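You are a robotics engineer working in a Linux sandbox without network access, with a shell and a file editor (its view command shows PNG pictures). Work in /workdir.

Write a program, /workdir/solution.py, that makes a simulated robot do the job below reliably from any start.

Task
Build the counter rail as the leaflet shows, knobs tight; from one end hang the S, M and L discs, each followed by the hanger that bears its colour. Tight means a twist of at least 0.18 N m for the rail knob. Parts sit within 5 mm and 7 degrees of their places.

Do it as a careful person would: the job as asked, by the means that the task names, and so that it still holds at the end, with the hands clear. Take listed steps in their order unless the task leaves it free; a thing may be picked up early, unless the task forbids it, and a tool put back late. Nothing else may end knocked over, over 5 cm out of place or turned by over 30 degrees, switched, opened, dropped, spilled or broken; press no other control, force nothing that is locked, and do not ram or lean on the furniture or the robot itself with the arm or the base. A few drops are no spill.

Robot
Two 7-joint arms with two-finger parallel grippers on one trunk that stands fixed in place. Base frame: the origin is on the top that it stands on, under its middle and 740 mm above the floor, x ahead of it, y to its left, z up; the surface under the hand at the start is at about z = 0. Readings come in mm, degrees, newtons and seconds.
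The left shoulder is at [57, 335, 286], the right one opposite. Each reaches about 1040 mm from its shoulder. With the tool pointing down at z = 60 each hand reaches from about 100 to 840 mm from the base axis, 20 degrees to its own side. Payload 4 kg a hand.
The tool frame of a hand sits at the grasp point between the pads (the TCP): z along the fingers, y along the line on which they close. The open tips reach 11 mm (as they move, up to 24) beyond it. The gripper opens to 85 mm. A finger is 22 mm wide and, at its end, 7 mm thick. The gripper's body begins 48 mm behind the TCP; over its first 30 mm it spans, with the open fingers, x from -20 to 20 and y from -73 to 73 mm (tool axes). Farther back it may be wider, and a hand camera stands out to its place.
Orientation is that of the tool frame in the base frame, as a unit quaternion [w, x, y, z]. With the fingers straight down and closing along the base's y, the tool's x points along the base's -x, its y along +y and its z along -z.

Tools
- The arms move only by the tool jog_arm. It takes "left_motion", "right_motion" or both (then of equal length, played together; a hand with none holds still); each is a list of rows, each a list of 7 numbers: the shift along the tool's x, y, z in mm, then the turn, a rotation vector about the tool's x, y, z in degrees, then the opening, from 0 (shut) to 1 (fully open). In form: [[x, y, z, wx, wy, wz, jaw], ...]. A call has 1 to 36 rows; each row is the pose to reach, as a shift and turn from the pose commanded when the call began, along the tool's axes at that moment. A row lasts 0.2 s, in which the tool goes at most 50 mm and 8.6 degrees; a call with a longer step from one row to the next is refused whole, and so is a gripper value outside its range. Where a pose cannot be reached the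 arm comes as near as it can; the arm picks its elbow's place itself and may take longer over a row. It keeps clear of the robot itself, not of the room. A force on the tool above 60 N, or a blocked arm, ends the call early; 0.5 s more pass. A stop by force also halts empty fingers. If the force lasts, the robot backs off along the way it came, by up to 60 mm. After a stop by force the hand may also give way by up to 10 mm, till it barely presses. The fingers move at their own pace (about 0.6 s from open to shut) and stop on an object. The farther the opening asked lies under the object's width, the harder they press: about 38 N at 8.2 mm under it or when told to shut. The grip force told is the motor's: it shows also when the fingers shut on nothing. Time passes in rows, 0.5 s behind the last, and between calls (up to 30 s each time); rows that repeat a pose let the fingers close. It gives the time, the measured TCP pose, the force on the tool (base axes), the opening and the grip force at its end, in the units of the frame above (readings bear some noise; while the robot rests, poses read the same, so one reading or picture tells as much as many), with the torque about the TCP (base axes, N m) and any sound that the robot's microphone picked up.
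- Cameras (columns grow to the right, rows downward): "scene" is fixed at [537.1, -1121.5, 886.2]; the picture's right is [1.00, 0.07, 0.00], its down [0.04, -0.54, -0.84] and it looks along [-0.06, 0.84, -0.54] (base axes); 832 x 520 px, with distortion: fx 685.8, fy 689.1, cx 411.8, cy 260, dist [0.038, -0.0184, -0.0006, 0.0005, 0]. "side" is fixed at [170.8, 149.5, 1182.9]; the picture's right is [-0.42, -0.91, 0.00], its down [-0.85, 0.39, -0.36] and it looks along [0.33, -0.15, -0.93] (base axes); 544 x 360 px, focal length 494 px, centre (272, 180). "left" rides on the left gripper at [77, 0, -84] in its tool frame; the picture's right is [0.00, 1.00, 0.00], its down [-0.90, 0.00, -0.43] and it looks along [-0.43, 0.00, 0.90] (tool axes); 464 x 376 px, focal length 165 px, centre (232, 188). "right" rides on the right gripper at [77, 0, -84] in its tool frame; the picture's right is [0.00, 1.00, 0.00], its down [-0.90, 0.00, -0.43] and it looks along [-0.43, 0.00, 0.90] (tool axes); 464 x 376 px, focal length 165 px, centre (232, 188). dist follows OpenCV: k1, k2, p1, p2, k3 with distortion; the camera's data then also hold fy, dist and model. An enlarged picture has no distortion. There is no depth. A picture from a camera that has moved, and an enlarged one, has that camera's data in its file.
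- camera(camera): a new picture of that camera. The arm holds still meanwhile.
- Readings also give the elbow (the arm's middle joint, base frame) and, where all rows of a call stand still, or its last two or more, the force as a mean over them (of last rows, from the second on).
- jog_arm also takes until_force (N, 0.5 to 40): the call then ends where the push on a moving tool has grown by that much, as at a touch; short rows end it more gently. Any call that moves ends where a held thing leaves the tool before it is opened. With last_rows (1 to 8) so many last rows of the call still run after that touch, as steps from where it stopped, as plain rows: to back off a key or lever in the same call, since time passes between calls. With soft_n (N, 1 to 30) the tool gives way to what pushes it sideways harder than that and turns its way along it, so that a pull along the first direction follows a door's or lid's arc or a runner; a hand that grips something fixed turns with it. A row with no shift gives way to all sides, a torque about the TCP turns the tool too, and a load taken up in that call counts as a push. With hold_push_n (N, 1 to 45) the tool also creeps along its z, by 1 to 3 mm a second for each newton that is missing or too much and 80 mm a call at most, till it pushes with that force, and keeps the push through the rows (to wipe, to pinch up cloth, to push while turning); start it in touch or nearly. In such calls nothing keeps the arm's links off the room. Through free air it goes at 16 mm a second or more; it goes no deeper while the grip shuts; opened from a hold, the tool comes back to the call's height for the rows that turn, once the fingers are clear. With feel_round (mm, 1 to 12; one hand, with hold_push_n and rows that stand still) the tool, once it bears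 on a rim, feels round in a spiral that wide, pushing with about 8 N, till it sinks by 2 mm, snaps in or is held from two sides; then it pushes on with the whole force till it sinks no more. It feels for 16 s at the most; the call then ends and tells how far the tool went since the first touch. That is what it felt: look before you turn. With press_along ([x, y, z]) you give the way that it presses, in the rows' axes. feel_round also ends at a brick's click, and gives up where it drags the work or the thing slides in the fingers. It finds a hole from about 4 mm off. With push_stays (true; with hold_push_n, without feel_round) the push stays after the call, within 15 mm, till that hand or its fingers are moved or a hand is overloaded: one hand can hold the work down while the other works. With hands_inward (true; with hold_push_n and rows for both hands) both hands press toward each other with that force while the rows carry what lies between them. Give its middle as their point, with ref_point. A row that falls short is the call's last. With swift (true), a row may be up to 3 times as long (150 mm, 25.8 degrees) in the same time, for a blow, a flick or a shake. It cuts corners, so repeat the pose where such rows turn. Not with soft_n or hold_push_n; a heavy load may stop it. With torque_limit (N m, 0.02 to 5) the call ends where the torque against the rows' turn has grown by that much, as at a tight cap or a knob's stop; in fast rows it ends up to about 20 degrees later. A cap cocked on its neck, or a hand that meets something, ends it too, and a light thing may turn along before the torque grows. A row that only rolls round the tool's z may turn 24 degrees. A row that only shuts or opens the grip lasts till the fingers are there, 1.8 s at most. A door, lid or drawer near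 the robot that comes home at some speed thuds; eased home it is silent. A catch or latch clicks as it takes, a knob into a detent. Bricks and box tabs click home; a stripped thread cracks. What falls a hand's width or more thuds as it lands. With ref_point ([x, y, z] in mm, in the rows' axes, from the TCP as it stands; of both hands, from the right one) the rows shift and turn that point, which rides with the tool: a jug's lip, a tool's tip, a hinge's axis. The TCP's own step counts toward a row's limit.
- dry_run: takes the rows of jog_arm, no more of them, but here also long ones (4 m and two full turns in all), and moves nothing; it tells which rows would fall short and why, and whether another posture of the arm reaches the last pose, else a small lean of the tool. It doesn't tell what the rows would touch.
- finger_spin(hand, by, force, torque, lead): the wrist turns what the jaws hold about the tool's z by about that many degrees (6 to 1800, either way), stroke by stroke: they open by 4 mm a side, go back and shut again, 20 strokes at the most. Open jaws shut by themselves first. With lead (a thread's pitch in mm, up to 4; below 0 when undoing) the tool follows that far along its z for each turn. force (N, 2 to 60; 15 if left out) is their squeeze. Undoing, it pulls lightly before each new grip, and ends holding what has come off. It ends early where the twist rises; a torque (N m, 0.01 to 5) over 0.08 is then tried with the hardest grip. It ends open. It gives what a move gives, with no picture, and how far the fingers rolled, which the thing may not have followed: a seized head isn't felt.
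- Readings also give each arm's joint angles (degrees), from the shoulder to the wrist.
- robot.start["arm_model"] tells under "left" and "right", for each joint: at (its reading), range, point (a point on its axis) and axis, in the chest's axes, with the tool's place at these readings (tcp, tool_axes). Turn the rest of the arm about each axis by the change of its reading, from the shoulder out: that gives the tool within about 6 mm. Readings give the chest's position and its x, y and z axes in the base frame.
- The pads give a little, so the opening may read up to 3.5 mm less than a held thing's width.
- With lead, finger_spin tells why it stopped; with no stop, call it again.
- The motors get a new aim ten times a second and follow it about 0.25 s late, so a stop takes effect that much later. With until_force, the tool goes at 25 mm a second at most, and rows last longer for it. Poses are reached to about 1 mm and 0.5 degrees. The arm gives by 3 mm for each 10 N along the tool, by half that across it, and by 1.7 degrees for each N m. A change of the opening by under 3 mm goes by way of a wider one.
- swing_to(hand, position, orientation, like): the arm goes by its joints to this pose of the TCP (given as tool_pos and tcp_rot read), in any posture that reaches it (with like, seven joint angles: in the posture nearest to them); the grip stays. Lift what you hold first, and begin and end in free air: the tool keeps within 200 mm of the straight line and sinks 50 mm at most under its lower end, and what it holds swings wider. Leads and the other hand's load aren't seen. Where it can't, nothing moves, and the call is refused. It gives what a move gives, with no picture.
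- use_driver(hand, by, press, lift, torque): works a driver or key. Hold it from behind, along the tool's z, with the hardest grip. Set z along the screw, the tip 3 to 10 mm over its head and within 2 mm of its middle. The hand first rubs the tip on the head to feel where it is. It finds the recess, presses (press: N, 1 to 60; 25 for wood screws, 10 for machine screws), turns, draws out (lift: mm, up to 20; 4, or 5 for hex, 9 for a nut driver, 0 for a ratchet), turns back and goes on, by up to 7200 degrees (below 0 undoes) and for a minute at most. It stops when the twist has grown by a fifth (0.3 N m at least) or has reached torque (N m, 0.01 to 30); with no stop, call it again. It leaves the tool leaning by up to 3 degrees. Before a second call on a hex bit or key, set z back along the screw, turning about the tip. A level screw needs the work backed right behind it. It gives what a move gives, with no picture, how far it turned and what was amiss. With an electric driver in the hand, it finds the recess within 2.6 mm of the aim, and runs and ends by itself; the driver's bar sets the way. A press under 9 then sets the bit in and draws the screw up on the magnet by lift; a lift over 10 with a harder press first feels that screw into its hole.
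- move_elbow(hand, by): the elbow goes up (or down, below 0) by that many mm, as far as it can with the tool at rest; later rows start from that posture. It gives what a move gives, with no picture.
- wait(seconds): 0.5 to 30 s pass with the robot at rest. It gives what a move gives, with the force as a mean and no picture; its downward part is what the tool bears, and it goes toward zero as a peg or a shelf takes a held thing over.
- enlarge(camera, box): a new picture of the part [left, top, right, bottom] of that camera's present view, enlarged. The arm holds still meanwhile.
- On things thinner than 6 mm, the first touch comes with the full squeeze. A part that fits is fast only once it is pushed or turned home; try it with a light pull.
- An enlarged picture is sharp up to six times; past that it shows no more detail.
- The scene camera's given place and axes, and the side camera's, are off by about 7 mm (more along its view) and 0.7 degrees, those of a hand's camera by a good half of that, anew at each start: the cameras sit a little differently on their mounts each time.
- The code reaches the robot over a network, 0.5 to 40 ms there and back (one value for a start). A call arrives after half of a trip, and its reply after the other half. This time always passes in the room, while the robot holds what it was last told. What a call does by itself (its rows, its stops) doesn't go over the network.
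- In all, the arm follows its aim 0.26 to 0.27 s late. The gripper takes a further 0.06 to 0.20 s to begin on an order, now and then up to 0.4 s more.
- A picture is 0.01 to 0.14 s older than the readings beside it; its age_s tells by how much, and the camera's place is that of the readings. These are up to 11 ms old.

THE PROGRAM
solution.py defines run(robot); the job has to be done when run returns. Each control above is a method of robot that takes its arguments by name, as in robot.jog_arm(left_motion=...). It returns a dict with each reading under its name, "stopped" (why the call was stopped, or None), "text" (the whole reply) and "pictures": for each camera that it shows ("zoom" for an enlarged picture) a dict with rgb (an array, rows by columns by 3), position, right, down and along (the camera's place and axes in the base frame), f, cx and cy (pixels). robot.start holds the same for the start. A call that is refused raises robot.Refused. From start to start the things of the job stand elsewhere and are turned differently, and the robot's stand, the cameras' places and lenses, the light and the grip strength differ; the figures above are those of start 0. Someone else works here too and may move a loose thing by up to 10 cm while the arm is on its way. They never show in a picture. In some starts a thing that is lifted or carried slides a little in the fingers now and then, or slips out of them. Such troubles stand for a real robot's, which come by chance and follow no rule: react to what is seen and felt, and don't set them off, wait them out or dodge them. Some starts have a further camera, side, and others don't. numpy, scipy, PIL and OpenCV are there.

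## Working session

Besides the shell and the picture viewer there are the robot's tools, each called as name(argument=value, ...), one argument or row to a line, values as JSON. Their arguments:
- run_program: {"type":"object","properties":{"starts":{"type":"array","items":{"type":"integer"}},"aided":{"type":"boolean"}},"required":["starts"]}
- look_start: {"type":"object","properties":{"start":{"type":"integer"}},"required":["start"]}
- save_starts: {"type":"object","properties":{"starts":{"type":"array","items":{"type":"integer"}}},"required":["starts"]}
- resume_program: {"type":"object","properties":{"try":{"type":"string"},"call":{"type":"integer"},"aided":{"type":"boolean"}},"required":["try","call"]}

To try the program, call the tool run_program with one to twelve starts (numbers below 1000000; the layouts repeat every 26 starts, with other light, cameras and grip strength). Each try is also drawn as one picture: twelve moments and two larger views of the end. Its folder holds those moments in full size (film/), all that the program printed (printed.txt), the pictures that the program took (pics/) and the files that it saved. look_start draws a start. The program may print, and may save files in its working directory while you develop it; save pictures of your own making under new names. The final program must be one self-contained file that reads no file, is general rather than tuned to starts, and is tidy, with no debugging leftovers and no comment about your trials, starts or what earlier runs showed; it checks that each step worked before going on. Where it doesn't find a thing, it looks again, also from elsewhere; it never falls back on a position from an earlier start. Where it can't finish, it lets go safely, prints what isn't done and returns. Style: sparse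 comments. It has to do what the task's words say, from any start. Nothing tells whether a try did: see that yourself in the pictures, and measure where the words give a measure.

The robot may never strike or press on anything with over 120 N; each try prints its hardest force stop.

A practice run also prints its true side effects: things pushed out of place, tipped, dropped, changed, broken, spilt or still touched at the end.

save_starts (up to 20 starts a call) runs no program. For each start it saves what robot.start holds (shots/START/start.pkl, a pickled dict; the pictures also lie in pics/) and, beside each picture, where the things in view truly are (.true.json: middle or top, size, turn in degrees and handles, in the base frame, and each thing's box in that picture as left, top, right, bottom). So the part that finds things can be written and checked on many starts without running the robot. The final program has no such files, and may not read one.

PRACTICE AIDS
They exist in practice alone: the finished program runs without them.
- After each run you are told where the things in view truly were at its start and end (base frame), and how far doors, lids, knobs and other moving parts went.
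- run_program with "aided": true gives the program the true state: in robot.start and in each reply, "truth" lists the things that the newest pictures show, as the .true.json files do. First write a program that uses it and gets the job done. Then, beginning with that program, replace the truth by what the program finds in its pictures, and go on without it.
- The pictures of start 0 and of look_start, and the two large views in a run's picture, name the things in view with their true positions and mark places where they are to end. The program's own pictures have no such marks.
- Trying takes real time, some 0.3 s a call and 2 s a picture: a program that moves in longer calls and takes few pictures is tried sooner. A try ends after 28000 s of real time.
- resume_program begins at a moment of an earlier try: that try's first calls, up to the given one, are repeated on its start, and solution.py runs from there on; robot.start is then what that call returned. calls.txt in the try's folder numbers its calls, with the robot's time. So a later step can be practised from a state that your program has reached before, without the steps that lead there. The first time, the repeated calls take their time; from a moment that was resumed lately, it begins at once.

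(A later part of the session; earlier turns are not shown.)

```bash
cd /workdir && ls && wc -l src/*.py && cat mk.sh && cat dev/trace.py && cat src/a_base.py src/b_shapes.py
```

```text
dev
mk.sh
pics
runs
shots
solution.py
src
start0
survey.py
   78 src/a_base.py
  130 src/b_shapes.py
  205 src/b_sight.py
   73 src/b_survey.py
  139 src/c_hand.py
  125 src/d_parts.py
  383 src/e_job.py
 1133 total
cd /workdir; cat src/a_base.py src/b_shapes.py src/b_sight.py src/b_survey.py src/c_hand.py src/d_parts.py src/e_job.py "$@" > solution.py; python -c "import ast;exec(open('solution.py').read())" && wc -l solution.py


import pickle, traceback, time
np.set_printoptions(suppress=True, precision=1, linewidth=220)
LOG, JOB = [], []
_init, _view, _run = Job.__init__, View.__init__, run
def __init(self, robot): _init(self, robot); JOB.append(self)
def __view(self, picture, hands, owner=None):
    _view(self, picture, hands, owner); self.n = len(LOG)
    LOG.append(dict(pic=picture, hand=owner and owner.name, tools={h.name: (h.pose(), float(h.read('gripper_width'))) for h in hands}, t=hands[0].readings['t'], truth=hands[0].readings.get('truth')))
Job.__init__, View.__init__ = __init, __view
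NOTES = []
def note(what, part, *rest):
    job = JOB[0]; out = []
    for r in rest:
        if isinstance(r, np.ndarray) and r.shape == (4, 4): out.append(between(np.eye(4), inv(job.foot) @ r))
        elif isinstance(r, list): out.append(f'pics {r[0].n}-{r[-1].n}' if r else 'no pics')
        elif isinstance(r, (float, np.floating)): out.append(f'{r:.2f}')
        else: out.append(r)
    NOTES.append((what, getattr(part, 'name', None), [[v.n for v in r] if isinstance(r, list) else r for r in rest], len(LOG)))
    print(f"{job.readings['t']:6.0f} {what:7s}", getattr(part, 'name', part), *out)
def run(robot):
    try: _run(robot)
    except Exception: print(traceback.format_exc())
    finally:
        job = JOB[0]
        pickle.dump(dict(log=LOG, notes=NOTES, foot=job.foot, mounts={h.name: (h.mount, h.balance) for h in job.hands}), open('log.pkl', 'wb'))
        print('END', job.readings['t'], [p.name for p in job.parts if not job.in_place(p)], '\n' * 2500)
"""Builds the counter rail, then hangs the size discs and the hangers on it.

The left hand works; the right hand's camera gives a second view. Poses are 4x4 matrices, in mm and degrees.
"""
import collections
import itertools

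import cv2
import numpy as np
from scipy import ndimage
from scipy.spatial import cKDTree
from scipy.spatial.transform import Rotation


class Trouble(Exception):
    """A step did not go as planned."""


class Missing(Trouble):
    """A part is not where it was thought to be."""


# Geometry

def shift(x=0.0, y=0.0, z=0.0):
    T = np.eye(4)
    T[:3, 3] = x, y, z
    return T


def turn(x=0.0, y=0.0, z=0.0):
    T = np.eye(4)
    T[:3, :3] = Rotation.from_rotvec([x, y, z], degrees=True).as_matrix()
    return T


def placed(T, point):
    T = T.copy()
    T[:3, 3] = point
    return T


def nudged(T, step):
    """T shifted and turned about its own origin, along the base's axes."""
    return placed(turn(*step[3:]) @ T, T[:3, 3] + step[:3])


def between(A, B):
    """The step that nudges A to B."""
    return np.r_[B[:3, 3] - A[:3, 3], Rotation.from_matrix(B[:3, :3] @ A[:3, :3].T).as_rotvec(degrees=True)]


def apply(T, points):
    return np.asarray(points, float) @ T[:3, :3].T + T[:3, 3]


def unit(v):
    return v / np.maximum(np.linalg.norm(v, axis=-1, keepdims=True), 1e-9)


def angle(a, b):
    return np.degrees(np.arccos(np.clip(unit(a) @ unit(b), -1, 1)))


def wrap(degrees):
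    return (degrees + 180) % 360 - 180


def heading(T):
    return np.degrees(np.arctan2(T[1, 0] - T[0, 1], T[0, 0] + T[1, 1]))


def down(yaw):
    return turn(z=yaw) @ turn(y=180)


inv, norm = np.linalg.inv, np.linalg.norm
UP = np.array([0, 0, 1.0])


# Shapes

def skin(rings, hollow=False):
    """Samples the edges of a surface given as rings of points: (point, two facet normals, length) per row."""
    rings = np.asarray(rings, float)
    ahead = np.roll(rings, -1, 1)
    facets = unit(np.cross(ahead[:-1] - rings[1:], ahead[1:] - rings[:-1])) * (-1 if hollow else 1)
    middles = rings.mean(1)
    caps = [np.broadcast_to(unit(middles[a] - middles[b]), rings[:1].shape) for a, b in ((0, 1), (-1, -2))]
    capped = np.concatenate([caps[0], facets, caps[1]])
    edges = [(rings, ahead, capped[:-1], capped[1:]), (rings[:-1], rings[1:], np.roll(facets, 1, 1), facets)]
    a, b, n1, n2 = (np.vstack([edge[k].reshape(-1, 3) for edge in edges]) for k in range(4))
    length = norm(b - a, axis=1)
    counts = np.maximum(np.ceil(length / np.clip(length / 25, 2.5, 15)), 1).astype(int)
    row = np.repeat(np.arange(len(a)), counts)
    t = np.concatenate([(np.arange(n) + 0.5) / n for n in counts])[:, None]
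    return np.c_[a[row] + (b - a)[row] * t, n1[row], n2[row], (length / counts)[row]]


def prism(outline, low, high, frame=np.eye(4), hollow=False):
    return skin([apply(frame, [(x, y, z) for x, y in outline]) for z in (low, high)], hollow)


def arc(radius, first=0, last=345, count=24):
    a = np.radians(np.linspace(first, last, count))
    return radius * np.c_[np.cos(a), np.sin(a)]


def oblong(x, y):
    return [(x, y), (-x, y), (-x, -y), (x, -y)]


def lathe(profile):
    return skin([[(x, y, z) for x, y in arc(radius, 0, 350, 36)] for radius, z in profile])


def dense(line, step=5):
    line = np.asarray(line, float)
    return np.vstack([np.linspace(a, b, int(np.ceil(norm(b - a) / step)), endpoint=False) for a, b in zip(line, line[1:])] + [line[-1:]])


def wire(line, radius=3):
    along = unit(np.gradient(line, axis=0))
    across = np.cross(along, [1, 0, 0])
    return skin([p + np.outer(arc(radius, 0, 330, 12)[:, 0], [1, 0, 0]) + np.outer(arc(radius, 0, 330, 12)[:, 1], a) for p, a in zip(line, across)])


def grid(*axes):
    return np.array(list(itertools.product(*axes)), float)


FACING_X = turn(z=90) @ turn(x=90)
SOCKETS, NOTCHES = (-190, 190), (-125, -75, -25, 25, 75, 125)


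class Shape:
    """`skins` are (ink, edges), fitted to pictures. `marks` are (ink, points, weight), for the search.
    `close_ups` are (point, size in mm) that are worth a picture."""

    def __init__(self, skins, marks, close_ups):
        self.skins, self.marks, self.close_ups = skins, marks, close_ups
        points = np.vstack([edges[:, :3] for _, edges in skins] + [marks[0][1]])
        self.points = points[np.unique(np.round(points / 3), axis=0, return_index=True)[1]]


def foot_shape():
    frames = [prism(oblong(half, half), 40.9, 41, shift(x), hollow) for x in SOCKETS for half, hollow in ((14.1, False), (9.1, True))]
    rim = np.vstack([grid(range(-200, 201, 25), (-67, 67), [41]), grid((-230, 230), (-40, 0, 40), [41])])
    return Shape([('bright', np.vstack(frames))],
                 [('wood', grid(range(-210, 211, 30), (-45, -22, 22, 45), [41]), 1), ('wood', rim, -1)],
                 [((x, 0, 41), 80) for x in SOCKETS])


def upright_shape():
    body = np.vstack([prism(oblong(8, 8), -180, 0), prism(arc(3), 0, 31)])
    body[:, 9] *= np.where(body[:, 2] > -1, 4, 1)
    return Shape([('any', body)], [('metal', grid([0], [0], range(-175, 31, 10)), 1), ('plumb', grid((-7, 7), (-7, 7), range(-150, 0, 15)), 2)], [((0, 0, 8), 70), ((0, 0, -120), 170)])


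def bar_shape():
    top = [(x + dx, z) for x in NOTCHES[::-1] for dx, z in ((6.5, 10), (4, 7.5), (4, 3), (-4, 3), (-4, 7.5), (-6.5, 10))]
    pieces = [prism([(-180, -10), (180, -10), (180, 10), *top, (-180, 10)], -4, 4, turn(x=90))]
    pieces += [prism(arc(11), -10, 10, shift(x)) for x in SOCKETS] + [prism(arc(3.9), 9.9, 10, shift(x), True) for x in SOCKETS]
    body = np.vstack(pieces)
    body[:, 9] *= np.where(body[:, 9] < 5, 2, 0.5)
    marks = np.vstack([grid(range(-180, 181, 10), [0], [8]), grid((-197, -190, 190, 197), (-7, 7), [8])])
    return Shape([('any', body)], [('metal', marks, 1)], [((-150, 0, 5), 140), ((0, 0, 5), 170), ((150, 0, 5), 140)])


def knob_shape():
    profile = [(8.5, -14), (10.9, -11.6), (12.5, -9), (13.5, -5.5), (14, -2), (13.9, 2.5), (12.5, 6.8), (10, 10.5), (7.2, 12.7), (4, 14)]
    ring = np.c_[arc(24, 0, 315, 8), np.zeros(8)]
    return Shape([('dark', lathe(0.985 * np.array(profile)))], [('dark', grid((-7, 7), (-7, 7), (-5, 5)), 1), ('dark', ring, -1)], [((0, 0, 0), 60)])


def disc_shape(colour):
    outline = [*arc(38, -78, 258, 56), (-4.5, -30), (-4.5, 6), (4.5, 6), (4.5, -30)]
    face = np.vstack([arc(33, -60, 240, 16), arc(20, -45, 225, 8)])
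    return Shape([(colour, prism(outline, -2, 2, FACING_X))], [(colour, np.c_[np.zeros(24), face], 1)], [((0, 0, 0), 125)])


def hanger_shape(colour, span):
    half = [(0, -65.5), (0.45 * span, -75.5), (span - 5, -102.5), (span, -113.5), (span - 7, -124.5), (0, -124.5)]
    loop = half + [(-y, z) for y, z in half[-2::-1]]
    lines = [dense([(0, y, z) for y, z in line], step) for line, step in ((loop, 8), ([(0, -42), (0, -30.5), *arc(20, -30, 205, 20)], 4))]
    return Shape([('blue', np.vstack([wire(line) for line in lines])), (colour, prism(oblong(7, 7), -61.5, -43.5))],
                 [('blue', np.vstack(lines)[::2], 1), (colour, grid((-4, 4), (-4, 4), (-57, -48)), 0.8)],
                 [((0, 0, -20), 120), ((0, 0, -65), 320)])


FOOT, UPRIGHT, BAR, KNOB = foot_shape(), upright_shape(), bar_shape(), knob_shape()


def fingertips(width):
    return np.interp(width, [0, 28, 52, 70, 85], [24, 23.5, 21, 17, 11])


def gripper(width):
    """Boxes (low corner, high corner) that hold the hand, in the tool frame."""
    gap, tip = width / 2, fingertips(width)
    finger = [((-11, gap, tip - 38), (11, gap + 7.5, tip)), ((-13, gap + 6, tip - 38), (13, gap + 15, tip - 18)),
              ((-18, gap * 0.8 + 2, tip - 56), (18, gap * 0.8 + 38, tip - 38)), ((-19, gap * 0.4 + 4, -55), (19, gap * 0.4 + 56, tip - 56))]
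    finger += [((a[0], -b[1], a[2]), (b[0], -a[1], b[2])) for a, b in finger]
    return np.array(finger + [((-20, -68, -80), (20, 68, -50)), ((-42, -46, -330), (42, 46, -80)), ((42, -24, -135), (98, 24, -88))])


def corners(boxes):
    return boxes[:, list(itertools.product((0, 1), repeat=3)), range(3)].reshape(-1, 3)
```

```bash
cd /workdir && cat src/b_sight.py src/b_survey.py
```

```text
# Sight

TINTS = {'blue': (-0.5, -0.5, 1), 'green': (-0.7, 1, -0.3), 'red': (1, -0.7, -0.3), 'yellow': (0.4, 0.6, -1), 'dark': (-1, -0.5, 0)}


def ramp(value, zero, one):
    return np.clip((value - zero) / (one - zero), 0, 1)


def sample(image, pixels):
    flat = np.clip(pixels - 0.5, -5, 5000).astype(np.float32)
    return cv2.remap(image, flat[..., 0], flat[..., 1], cv2.INTER_LINEAR, borderMode=cv2.BORDER_REPLICATE)


class View:
    """A picture with its camera, and with the hands as they stood."""

    def __init__(self, picture, hands, owner=None):
        self.f, self.centre = picture['f'], np.array([picture['cx'], picture['cy']])
        self.rgb = cv2.GaussianBlur(picture['rgb'].astype(np.float32), (0, 0), 0.7) * (owner.balance if owner else 1) + 4
        self.rgb = self.rgb.astype(np.float32)
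        self.owner, self.cache = owner, {}
        self.given = shift(*picture['position'])
        self.given[:3, :3] = Rotation.from_matrix(np.c_[picture['right'], picture['down'], picture['along']]).as_matrix()
        if owner:
            self.given = placed(self.given @ inv(CAMERA), owner.read('tool_pos')) @ CAMERA
        self.blockers = [(inv(hand.pose()), gripper(hand.read('gripper_width'))[:-1 if hand is owner else None]) for hand in hands]

    def frame(self):
        return self.given @ self.owner.mount if self.owner else self.given

    def project(self, points):
        local = apply(inv(self.frame()), points)
        return self.centre + self.f * local[..., :2] / np.maximum(local[..., 2:], 1)

    def sees(self, points):
        pixels = self.project(points)
        seen = ((pixels > 3) & (pixels < np.array(self.rgb.shape[1::-1]) - 3)).all(-1)
        for to_tool, boxes in self.blockers:
            eye = apply(to_tool, self.frame()[:3, 3])
            ray = apply(to_tool, points[seen]) - eye + 1e-6
            t = (boxes[:, :, None] - eye) / ray
            enter, leave = t.min(1).max(-1), t.max(1).min(-1)
            seen[seen] = ~((enter < leave) & (leave > 0) & (enter < 1 - 4 / norm(ray, axis=1))).any(0)
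        return seen

    def clear(self):
        """1 where the picture shows the room, 0 at its rim and on the hands."""
        rows, columns = np.mgrid[2:self.rgb.shape[0]:4, 2:self.rgb.shape[1]:4]
        rays = np.dstack([(np.dstack([columns, rows]) - self.centre) / self.f, np.ones(rows.shape)])
        return cv2.resize(self.sees(apply(self.frame(), 2000 * rays)).astype(np.float32), self.rgb.shape[1::-1])

    def ink(self, name):
        """How much each pixel looks like that material, from 0 to 1."""
        if name not in self.cache:
            r, g, b = self.rgb.transpose(2, 0, 1)
            hue, saturation, _ = cv2.cvtColor(self.rgb / 255, cv2.COLOR_RGB2HSV).transpose(2, 0, 1)
            hue, light = wrap(hue), np.log(self.rgb.min(2))
            self.cache[name] = {
                'blue': lambda: ramp(1 - np.maximum(r, g) / b, 0.08, 0.4),
                'green': lambda: ramp(1 - np.maximum(r, b) / g, 0.06, 0.4),
                'red': lambda: ramp(saturation, 0.5, 0.7) * ramp(abs(hue), 14, 8),
                'yellow': lambda: ramp(saturation, 0.55, 0.8) * ramp(abs(hue - 50), 20, 12),
                'wood': lambda: ramp(saturation, 0.15, 0.3) * ramp(abs(hue - 13), 17, 10),
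                'dark': lambda: ramp(self.rgb.max(2) / np.percentile(self.rgb.max(2), 85), 0.7, 0.35) * ramp(r - b, 55, 25),
                'metal': lambda: ramp(cv2.morphologyEx(light, cv2.MORPH_TOPHAT, np.ones((31, 31), np.uint8)), 0.15, 0.45) * ramp(saturation, 0.3, 0.15),
                'plumb': self.plumb,
            }[name]().astype(np.float32)
        return self.cache[name]

    def plumb(self):
        """Edges that could be upright lines."""
        rows, columns = np.indices(self.rgb.shape[:2])
        x, y, z = self.frame()[2, :3]
        way, slope = unit(np.dstack([x * self.f - z * (columns - self.centre[0]), y * self.f - z * (rows - self.centre[1])])), self.slope('any')
        return ramp(abs(slope[..., 0] * way[..., 1] - slope[..., 1] * way[..., 0]) - 3 * abs((slope * way).sum(-1)), 0.03, 0.15)

    def slope(self, name):
        """The gradient toward that material; for 'any', that of whichever of brightness and warmth changes most."""
        if ('slope', name) not in self.cache:
            light, gate = np.log(self.rgb + 10), 1
            if name == 'any':
                layers = [light[..., 0] * 5, light[..., 2] * 5, (light[..., 0] - light[..., 2]) * 9]
            elif name == 'bright':
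                layers = [light.min(2) * 1.5]
            else:
                layers = [self.rgb @ np.float32(TINTS[name]) / np.percentile(self.rgb, 85) * 3]
                gate = cv2.dilate(self.ink(name), np.ones((7, 7), np.uint8))[..., None]
            slopes = np.array([np.stack(np.gradient(cv2.GaussianBlur(layer, (0, 0), 0.8))[::-1], -1) for layer in layers])
            self.cache['slope', name] = gate * np.take_along_axis(slopes, norm(slopes, axis=-1).argmax(0)[None, ..., None], 0)[0]
        return self.cache['slope', name]

    def match(self, shape, pose, reach):
        """Pairs the shape's outline with edges up to `reach` mm away. Rows: point, outward way, offset, pixel size,
        edge strength, length."""
        eye, rows = apply(inv(pose), self.frame()[:3, 3]), [np.zeros((0, 10))]
        for ink, edges in shape.skins:
            sight = eye - edges[:, :3]
            front1, front2 = (edges[:, 3:6] * sight).sum(1), (edges[:, 6:9] * sight).sum(1)
            keep = front1 * front2 < 0
            if ink == 'any':
                keep |= (front1 > 0) & (front2 > 0) & ((edges[:, 3:6] * edges[:, 6:9]).sum(1) < 0.8)
            keep[keep] = self.sees(apply(pose, edges[keep, :3]))
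            if not keep.any():
                continue
            edges, sight, front1, front2 = edges[keep], sight[keep], front1[keep, None], front2[keep, None]
            points = apply(pose, edges[:, :3])
            outward = unit((edges[:, 3:6] * front2 - edges[:, 6:9] * front1) * np.sign(front2 - front1)) @ pose[:3, :3].T
            pixels = self.project(points)
            step = self.project(points + 0.1 * outward) - pixels
            size, way = 0.1 / np.maximum(norm(step, axis=1), 1e-3), unit(step)
            span = reach + 1.5 * size[:, None]
            offsets = np.linspace(-1, 1, int(np.clip(2.5 * np.median(span / size[:, None]), 9, 90))) * span
            slope = sample(self.slope(ink), pixels[:, None] + (offsets / size[:, None])[..., None] * way[:, None])
            across = -(slope * way[:, None]).sum(-1)
            aslant = abs(slope[..., 0] * way[:, None, 1] - slope[..., 1] * way[:, None, 0])
            strength = np.maximum((abs(across) if ink == 'any' else across) - 0.7 * aslant, 0)
            before, here, after = strength[:, :-2], strength[:, 1:-1], strength[:, 2:]
            peaks = (here >= before) * (here > after) * here / (here + 0.05)
            best = np.arange(len(points)), (peaks * np.exp(-(offsets[:, 1:-1] / span) ** 2)).argmax(1)
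            fraction = (after - before)[best] / np.maximum(2 * (2 * here - before - after)[best], 1e-6)
            offset = offsets[:, 1:-1][best] + np.clip(fraction, -0.5, 0.5) * (offsets[:, 1] - offsets[:, 0])
            length = edges[:, 9] * norm(np.cross(unit(np.cross(edges[:, 3:6], edges[:, 6:9])), unit(sight)), axis=1)
            rows.append(np.c_[points, outward, offset, size, peaks[best], length])
        return np.vstack(rows)


def equations(rows, origin):
    """What matched edges say about a step of the shape: (Jacobian, offsets, weights)."""
    jacobian = np.c_[rows[:, 3:6], np.radians(np.cross(rows[:, :3] - origin, rows[:, 3:6]))]
    return jacobian, rows[:, 6], rows[:, 8] ** 2 * rows[:, 9] / (0.3 + rows[:, 7]) ** 2 / 10


def solve(jacobian, offsets, weights, slack, spread, pull=0):
    """Robust least squares; `spread` is how far each unknown is expected to stray, `pull` where to."""
    step, stiffness = np.zeros(jacobian.shape[1]), 1 / np.asarray(spread, float) ** 2
    for _ in range(3):
        w = weights / (1 + ((offsets - jacobian @ step) / slack) ** 2)
        step = np.linalg.solve((jacobian.T * w) @ jacobian + np.diag(stiffness), jacobian.T @ (w * offsets) + stiffness * pull)
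    return step


def support(shape, pose, views):
    """The share of the visible outline that lies on edges."""
    rows = np.vstack([view.match(shape, pose, 0.8) for view in views])
    weights = rows[:, 9] / (0.3 + rows[:, 7])
    return (weights * rows[:, 8] * np.exp(-(rows[:, 6] / (0.45 + 0.8 * rows[:, 7])) ** 2)).sum() / (weights.sum() + 8)


def refine(shape, pose, views, spread, axes, reaches=(5, 4, 3, 2, 1.3, 0.8)):
    """`spread` is how far the pose may be off, along and about `axes`. The outline may also swell a little."""
    guess, basis = pose, np.kron(np.eye(2), axes[:3, :3])
    for reach in reaches:
        rows = np.vstack([view.match(shape, pose, reach) for view in views])
        jacobian, offsets, weights = equations(rows, pose[:3, 3])
        step = solve(np.c_[jacobian @ basis, np.ones(len(rows))], offsets, weights, reach / 2.5 + 0.4 * rows[:, 7],
                     [*spread, 0.15], np.r_[between(pose, guess) @ basis, 0])
        pose = nudged(pose, basis @ step[:6])
    return pose


def fit(shape, guesses, views, spread, axes=np.eye(4)):
    """The best pose near any of the guesses, with its support. The first guess has the benefit of the doubt."""
    poses = [refine(shape, guess, views, spread, axes) for guess in guesses]
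    scores = np.array([support(shape, pose, views) for pose in poses])
    best = np.argmax(scores * np.r_[1.06, np.ones(len(poses) - 1)])
    return poses[best], scores[best]


def scattered(pose, spread, count, axes=np.eye(4)):
    """The pose, and guesses strewn round it."""
    steps = np.random.default_rng(0).normal(size=(count, 6)) * spread @ np.kron(np.eye(2), axes[:3, :3].T)
    return [pose] + [nudged(pose, step) for step in steps]


def calibrate(hands, foot, views):
    """Finds the foot and how the hand cameras sit on their mounts, from views of the sockets."""
    poses = [fit(FOOT, [shift(x, y) @ foot for x, y, _ in grid((0, -14, -7, 7, 14), (0, -14, -7, 7, 14), [0])],
                 [view], (30, 30, 0.1, 0.01, 0.01, 0.01)) for view in views]
    views, poses = zip(*[(view, pose) for view, (pose, score) in zip(views, poses) if score > 0.4] or [((), ())])
    if any(sum(getattr(view, 'owner', None) is hand for view in views) < 4 for hand in hands):
        raise Trouble('the sockets were not seen often enough')
    seen_as = [inv(view.frame()) @ pose for view, pose in zip(views, poses)]
    for reach in (8, 6, 4, 2, 1.3, 0.8, 0.8):
        blocks = []
        for view, relative in zip(views, seen_as):
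            pose = view.frame() @ relative if reach > 3 else foot
            rows = view.match(FOOT, pose, min(reach, 2))
            points = apply(foot @ inv(pose), rows[:, :3])
            rows[:, 6] += ((rows[:, :3] - points) * rows[:, 3:6]).sum(1)
            jacobian, offsets, weights = equations(rows, foot[:3, 3])
            by_camera = -equations(rows, view.frame()[:3, 3])[0] @ np.kron(np.eye(2), view.frame()[:3, :3])
            blocks.append(np.c_[jacobian, *(by_camera * (view.owner is hand) for hand in hands), offsets, weights])
        system = np.vstack(blocks)
        pull = np.concatenate([np.zeros(6)] + [between(hand.mount, np.eye(4)) for hand in hands])
        step = solve(system[:, :-2], *system[:, -2:].T, reach if reach > 3 else reach / 2,
                     [30, 30, 5, 1e-4, 1e-4, 5] + [4, 4, 4, 0.6, 0.6, 0.6] * len(hands), pull)
        foot = nudged(foot, step[:6])
        for hand, own in zip(hands, step[6:].reshape(-1, 6)):
            hand.mount = hand.mount @ shift(*own[:3]) @ turn(*own[3:])
    if support(FOOT, foot, views) < 0.55:
        raise Trouble('the views of the sockets do not agree')
    return foot


class Survey:
    """Where each material is in the space over the table, as far as the views agree on it."""
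    CELL, SIZE, CORNER = 6, (210, 135, 44), (-630, -240, 0)

    def __init__(self, views, frame, inks):
        self.views, self.frame = views, frame @ shift(*self.CORNER)
        cells = np.moveaxis(np.indices(self.SIZE, np.float32), 0, -1).reshape(self.SIZE[0], -1, 3) * self.CELL
        totals = np.zeros((len(inks) + 1, *cells.shape[:2]), np.float32)
        for view in views:
            pixels, clear = view.project(apply(self.frame, cells)), view.clear()
            width = 2 * int(view.f / 150 * (view.owner is not None)) + 1
            for total, layer in zip(totals, [cv2.dilate(view.ink(ink), np.ones((width, width), np.uint8)) for ink in inks] + [1]):
                total += sample(layer * clear, pixels)
        self.volumes = {ink: ((total / (totals[-1] + 1.5)) ** 2).reshape(self.SIZE) for ink, total in zip(inks, totals)}
        x, y, z = (cells + self.CORNER).reshape(*self.SIZE, 3).transpose(3, 0, 1, 2)
        clutter = ((z > 60) & (abs(x) > 450)) | ((y > 130) & ((z > 60) | (abs(x) < 290)))
        for ink in {'metal', 'dark', 'plumb'} & set(inks):
            volume = self.volumes[ink]
            flanks = [ndimage.grey_opening(volume, size) for size in ((7, 7, 1), (1, 7, 7), (7, 1, 7))[:3 if ink == 'plumb' else 1]]
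            self.volumes[ink] = (volume - np.max(flanks, axis=0)) * ~clutter

    def cells(self, points):
        index = np.round(apply(inv(self.frame), points) / self.CELL).astype(int)
        return tuple(np.clip(index[..., k], 0, n - 1) for k, n in enumerate(self.SIZE))

    def erase(self, shape, pose):
        mask = np.zeros(self.SIZE, bool)
        mask[self.cells(apply(pose, shape.points))] = True
        mask = ndimage.binary_dilation(mask, iterations=2)
        for volume in self.volumes.values():
            volume[mask] = 0

    def search(self, shape, height=None, count=12):
        """Likely (pose, score) of the shape: random poses climb toward its materials. With `height` it stands upright there."""
        rng, n = np.random.default_rng(0), 2400
        ink, points, _ = shape.marks[0]
        weights = sum(self.volumes[ink] for ink, _, weight in shape.marks if weight > 0).astype(float) ** 3 + 1e-12
        if height is not None:
            levels = np.arange(self.SIZE[2]) * self.CELL - height
            weights *= (levels > points[:, 2].min() - 5) & (levels < points[:, 2].max() + 5)
        seeds = np.unravel_index(rng.choice(weights.size, n, p=weights.ravel() / weights.sum()), self.SIZE)
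        pivots, spots = points[rng.integers(len(points), size=n)], apply(self.frame, np.transpose(seeds) * self.CELL)
        turnable, movable = np.ones((2, 3)) if height is None else (UP, 1 - UP)
        if height is not None:
            spots[:, 2] = self.frame[2, 3] + height + pivots[:, 2]
        turns = Rotation.from_quat(rng.normal(size=(n, 4)) * [*turnable, 1])

        def score(turns, spots):
            total = 0
            for ink, points, weight in shape.marks:
                world = (points - pivots[:, None]) @ turns.as_matrix().transpose(0, 2, 1) + spots[:, None]
                total += weight * (volumes[ink][self.cells(world)] * (world[..., 2] > self.frame[2, 3] - 4)).mean(1)
            return total

        for blur, keep in ((1.5, 900), (0.8, 500), (0.4, 500)):
            volumes = {ink: ndimage.gaussian_filter(self.volumes[ink], blur) for ink, _, _ in shape.marks}
            scores = score(turns, spots)
            for _ in range(40):
                jolt = rng.normal(size=(2, *spots.shape)) * blur * rng.uniform(0.1, 1, (2, len(spots), 1)) ** 2
                tried = Rotation.from_rotvec(0.4 * jolt[0] * turnable) * turns, spots + 10 * jolt[1] * movable
                better = np.maximum(scores, score(*tried))
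                won, scores = (better > scores)[:, None], better
                turns, spots = Rotation.from_quat(np.where(won, tried[0].as_quat(), turns.as_quat())), np.where(won, tried[1], spots)
            best = np.argsort(-scores)[:keep]
            turns, spots, pivots, scores = turns[best], spots[best], pivots[best], scores[best]
        found, middle = [], shape.points.mean(0)
        for rotation, spot, pivot, merit in zip(turns, spots, pivots, scores):
            pose = shift(*spot) @ turn(*rotation.as_rotvec(degrees=True)) @ shift(*-pivot)
            if len(found) < count and all(norm(apply(pose, middle) - apply(other, middle)) > 20 for other, _ in found):
                found.append((pose, merit))
        return found
```

```bash
cd /workdir && cat src/c_hand.py src/d_parts.py
```

```text
# Hands

CAMERA = shift(77, 0, -84) @ turn(y=-25.5) @ turn(z=90)
FOCAL, UPPER_ARM, FOREARM, WRIST, REACH = 165.3, 420, 314, 309.5, 708


class Hand:
    def __init__(self, robot, name, readings):
        self.robot, self.name, self.readings = robot, name, readings
        self.side = 1 if name == 'left' else -1
        self.shoulder = np.array(readings['chest position']) + [60, 330 * self.side, 0]
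        self.aim, self.jaw, self.posture = self.pose(), 85.0, self.read('joint angles')
        self.mount, self.other, self.holds = np.eye(4), None, None
        grey_palm = readings['pictures'][name]['rgb'][325:372, 195:270].mean((0, 1))
        self.balance = grey_palm.mean() / grey_palm

    def read(self, what):
        return np.array(self.readings[f'{self.name}_{what}'], float)

    def pose(self):
        T = shift(*self.read('tool_pos'))
        T[:3, :3] = Rotation.from_quat(np.roll(self.read('tcp_rot'), -1)).as_matrix()
        return T

    def call(self, control, **arguments):
        try:
            reply = getattr(self.robot, control)(**arguments)
        except self.robot.Refused as refusal:
            raise Trouble(f'{control} was refused: {refusal}')
        self.readings.update(reply)
        return reply

    def bearing(self, T):
        x, y, _ = T[:3, 3] - self.shoulder
        return np.degrees(np.arctan2(y, x))

    def strain(self, T):
        """How awkward the pose is with the elbow up; infinite where it is out of reach."""
        arm = apply(T, [0, 0, -WRIST]) - self.shoulder
        length, way = norm(arm), unit(arm)
        if not 250 < length < REACH:
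            return np.inf
        along = (length ** 2 + UPPER_ARM ** 2 - FOREARM ** 2) / (2 * length)
        forearm = arm - along * way - np.sqrt(UPPER_ARM ** 2 - along ** 2) * unit(UP - way * way[2])
        bend = angle(forearm, T[:3, 2])
        roll = abs(wrap(heading(T @ turn(y=180)) - self.bearing(T) - 180))
        return np.inf if bend > 117 or roll > 168 else 0.05 * roll + max(roll - 130, 0) + max(bend - 100, 0)

    def drawn_in(self, T):
        """T, moved level toward the shoulder until it is in reach."""
        arm = apply(T, [0, 0, -WRIST]) - self.shoulder
        excess = norm(arm[:2]) - np.sqrt(max(REACH ** 2 - arm[2] ** 2, 0))
        return shift(*-unit(arm[:2]) * max(excess, 0)) @ T

    def path(self, start, goal, speed=None, spin=38):
        """Poses 0.2 s apart; the hand rolls the way round that the wrist has room for."""
        speed = speed or (110 if self.holds else 180)
        yaw0, yaw1 = heading(start @ turn(y=180)), heading(goal @ turn(y=180))
        roll = -self.side * self.read('joint angles')[6] - wrap(self.bearing(goal) - self.bearing(self.aim))
        yaw = wrap(yaw1 - yaw0)
        if abs(yaw) > 15:
            yaw = min(yaw + np.array([0, -360, 360]), key=lambda d: abs(d) + 100 * max(0, abs(roll + d) - 176))
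        lean0, lean1 = turn(z=-yaw0) @ start, turn(z=-yaw1) @ goal
        lean = between(lean0, lean1)[3:]
        way = goal[:3, 3] - start[:3, 3]
        rows = int(np.ceil(5 * max(norm(way) / speed, (norm(lean) + abs(yaw)) / spin, 0.1)))
        return [placed(turn(z=yaw0 + yaw * t) @ turn(*lean * t) @ lean0, start[:3, 3] + way * t)
                for t in np.arange(1, rows + 1) / rows]

    def play(self, poses, **options):
        """Runs through the poses; tells whether a touch ended that early."""
        while poses:
            part, poses = poses[:21], poses[21:]
            rows = [[*between(np.eye(4), inv(self.aim) @ T).tolist(), self.jaw / 85] for T in part]
            reply = self.call('jog_arm', **{f'{self.name}_motion': rows}, **options)
            start, self.aim, now = self.aim, part[-1], self.pose()
            short = 'out of reach' in reply['text']
            touched = 'as much as was asked' in (reply['stopped'] or '')
            if touched:
                line = [nudged(A, between(A, B) * t) for A, B in zip([start] + part, part) for t in np.linspace(0, 1, 9)]
                self.aim = min(line, key=lambda T: norm(between(T, now) * [1, 1, 1, 2, 2, 2]))
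            elif short or reply['stopped'] or 'hold_push_n' in options:
                self.aim = now
            if self.holds and abs(self.read('gripper_width') - self.holds) > 0.3 * self.holds + 0.8:
                raise Trouble('the part slipped in the fingers')
            if short or (reply['stopped'] and not touched):
                raise Trouble(reply['stopped'] or next(line for line in reply['text'].splitlines() if 'out of reach' in line))
            if touched:
                return True
        return False

    def move(self, goal, speed=None, spin=38, **options):
        return self.play(self.path(self.aim, goal, speed, spin), **options)

    def travel(self, goal):
        """A move through free air, kept within reach on the way."""
        self.play([self.drawn_in(T) for T in self.path(self.aim, goal)])

    def touch(self, goal, force, speed=12):
        return self.move(goal, speed, 10, until_force=force)

    def rest(self):
        self.play([self.aim] * 2)

    def swing(self, goal, like=None):
        """Goes by the joints. Going to the aim itself undoes the drift that stops leave between it and the robot's."""
        like = self.read('joint angles') if like is None else like
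        quaternion = np.roll(Rotation.from_matrix(goal[:3, :3]).as_quat(), 1)
        self.call('swing_to', hand=self.name, position=goal[:3, 3].tolist(), orientation=quaternion.tolist(), like=like.tolist())
        self.aim = goal

    def open(self, width):
        self.holds, self.jaw = None, min(width, 85)
        self.play([self.aim] * 4)

    def grip(self, width):
        self.jaw = 0.0
        self.play([self.aim] * 5)
        if abs(self.read('gripper_width') - width) > 0.12 * width + 1:
            raise Trouble(f'the fingers closed to {self.read("gripper_width")} mm, not to {width}')
        self.holds = width

    def faces(self, point):
        x, y, z = apply(inv(self.pose() @ CAMERA), point)
        return abs(x) < 1.45 * z and abs(y) < 1.15 * z

    def look(self, point=None, size=None):
        """A picture, enlarged to show `size` mm round the point if that is given."""
        if point is None:
            picture = self.call('camera', camera=self.name)['pictures'][self.name]
        else:
            x, y, z = apply(inv(self.pose() @ CAMERA @ self.mount), point)
            z = max(z, 20)
            half = np.clip(FOCAL * size / z / 2, 31.4, 187) * np.array([464 / 376, 1])
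            middle = np.clip(np.array([232, 188]) + FOCAL * np.array([x, y]) / z, half, [464, 376] - half)
            picture = self.call('enlarge', camera=self.name, box=[*(middle - half).tolist(), *(middle + half).tolist()])['pictures']['zoom']
        return View(picture, (self, self.other), self)


# Parts

Grasp = collections.namedtuple('Grasp', 'tool width gap cost')


def pinches(frame, width, room, depth, leans=(0,), cost=0):
    """Grasps that close along the frame's y and come in along its z, leaned about y; the tips pass its origin by `depth`."""
    return [Grasp(frame @ turn(y=lean) @ turn(z=flip) @ shift(z=depth - fingertips(width)), width, min(width + room, 85), cost + abs(lean))
            for lean in leans for flip in (0, 180)]


def block(low, high, step=7):
    return grid(*[np.linspace(a, b, int((b - a) / step) + 2) for a, b in zip(low, high)])


class Part:
    """`grasps` serve for mounting, `spare` only for picking up. Heights are above the table: `stowed` in the kit,
    `seated` on the rail. `turns` are the yaws that look alike."""
    turns, swings, spare, holder, sure = (0, 180), (-16, -7, 7, 16), [], np.zeros((0, 3)), 0.3

    def __init__(self, name, station):
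        self.name, self.station = name, station
        self.pose = self.hand = self.held = self.grasp = None

    def approach(self):
        """The way to the seat, as poses relative to it."""
        return [shift(z=self.entry)]


class Upright(Part):
    shape, turns, sure = UPRIGHT, (0, 90, 180, 270), 0.45
    stowed, seated, lift, entry, push, play = 191, 195, 40, 38, 10, 3
    holder = block((-18, -18, -180), (18, 18, -155))
    grasps = (pinches(shift(z=-15) @ down(0), 16, 26, 14.5) + pinches(shift(z=-30) @ down(0), 16, 20, 8, (15, 30), 10)
              + pinches(shift(z=-45) @ down(0), 16, 20, -1, (45, 55), 10))


class Bar(Part):
    shape, sure = BAR, 0.45
    stowed, seated, lift, entry, push, play = 29, 205, 36, 38, 4, 3
    holder = np.vstack([block((x - 7, -24, -18), (x + 7, 24, -4)) for x in (-97, 97)])
    grasps = sum((pinches(shift(x) @ down(0), 8, 26, depth, (0, -20, 20), x + 10.5 - depth) for x in (0, 35) for depth in (10.5, 7, 3)), [])


class Knob(Part):
    shape, turns, swings = KNOB, range(0, 360, 20), ()
    stowed, seated, lift, entry, push, play = 25, 229, 30, 19, 4, 8.5
    grasps = pinches(down(0), 27.6, 20, 9)
    spare = pinches(down(0), 27.6, 20, 8, (8, 16, 24, 32, 40))


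class Disc(Part):
    stowed, seated, lift, entry, push, play = 48, 202, 50, 60, 4, 8
    holder = block((-10, -26, -37), (10, 26, -15))
    grasps = sum((pinches(turn(x=a) @ shift(z=23) @ down(90), 4, 17, 13.5, cost=abs(a)) for a in (0, 6, 12, 20, 30, 40)), [])

    def __init__(self, colour):
        super().__init__(f'{colour} disc', None)
        self.colour, self.shape = colour, disc_shape(colour)


class Hanger(Part):
    turns = (0,)
    stowed, seated, lift, entry, push, play = 138.5, 191.5, 70, 13.5, 3, 3
    holder = np.vstack([block((-11, y - 8, -127), (11, y + 8, -75)) for y in (-80, 80)])
    grasps = pinches(shift(0, 22.6, 7) @ turn(x=-26) @ down(90), 6, 15, 13.5, (0, -15, 15))

    def __init__(self, colour, span, station):
        super().__init__(f'{colour} hanger', station)
        self.shape = hanger_shape(colour, span)

    def approach(self):
        """The hanger's arm dives under the bar, then the hook swings over it."""
        way = ((45, 208, 0), (90, 203, 20), (92, 170, 35), (52, 126, 38), (19, 82, 35), (3.8, 54.5, 30), (-1, 32.3, 25), (0, 17.5, 12), (0, self.entry, 0))
        return [shift(0, y, z) @ turn(x=tilt) for y, z, tilt in way]


LETTERS = {'S': [(6.5, 28), (0, 31), (-7.5, 26), (-4, 22.5), (4, 21), (7.5, 17), (0, 12), (-7.5, 15)],
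           'M': [(-8, 12), (-8, 31), (0, 18.5), (8, 31), (8, 12)], 'L': [(-6.5, 31), (-6.5, 12.3), (8, 12.3)]}


def letter_merits(disc, views):
    """For each letter, how much its strokes stand out from the disc's colour."""
    merits = dict.fromkeys(LETTERS, 0)
    for view in views:
        eye = unit(apply(inv(disc.pose), view.frame()[:3, 3]))
        for letter, strokes in LETTERS.items():
            points = [apply(disc.pose, np.c_[np.full(len(p), 2), p] * [np.sign(eye[0]), np.sign(eye[0]), 1])
                      for p in (grid(range(-12, 13, 2), range(12, 34, 2)), dense(strokes, 1))]
            if view.sees(points[0]).all():
                face, stroke = (sample(view.ink(disc.colour), view.project(p[None])).mean() for p in points)
                merits[letter] += abs(eye[0]) * face * (face - stroke)
    return merits


# Room

BOARD, FOOT_TOP = 11, 41
FOOT_BLOCK = block((-220, -55, FOOT_TOP - 14), (220, 55, FOOT_TOP), 14)
LEAFLET = np.array([(x, 140 + z / 2, z) for x, z in grid(range(-290, 291, 20), range(0, 271, 15))])


class Room:
    """What a hand has to keep clear of."""

    def __init__(self, foot, points):
        self.to_foot, self.points, self.tree = inv(foot), points, cKDTree(points)

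    def ground(self, points):
        x, y, _ = apply(self.to_foot, points).T
        return np.where((abs(x) < 220) & (abs(y) < 55), FOOT_TOP, BOARD * ((abs(x) < 420) & (abs(y + 20) < 160))) - self.to_foot[2, 3]

    def free(self, tool, jaw, margin, load=None):
        boxes = gripper(jaw)
        near = apply(inv(tool), self.points[self.tree.query_ball_point(apply(tool, [0, 0, -150]), 200 + margin)])[:, None]
        lowest = apply(tool, corners(boxes))
        if ((near > boxes[:, 0] - margin) & (near < boxes[:, 1] + margin)).all(2).any():
            return False
        if load is not None:
            lowest = np.vstack([lowest, apply(tool, load)])
            if np.isfinite(self.tree.query(apply(tool, load), distance_upper_bound=margin)[0]).any():
                return False
        return (lowest[:, 2] - self.ground(lowest)).min() >= margin
```

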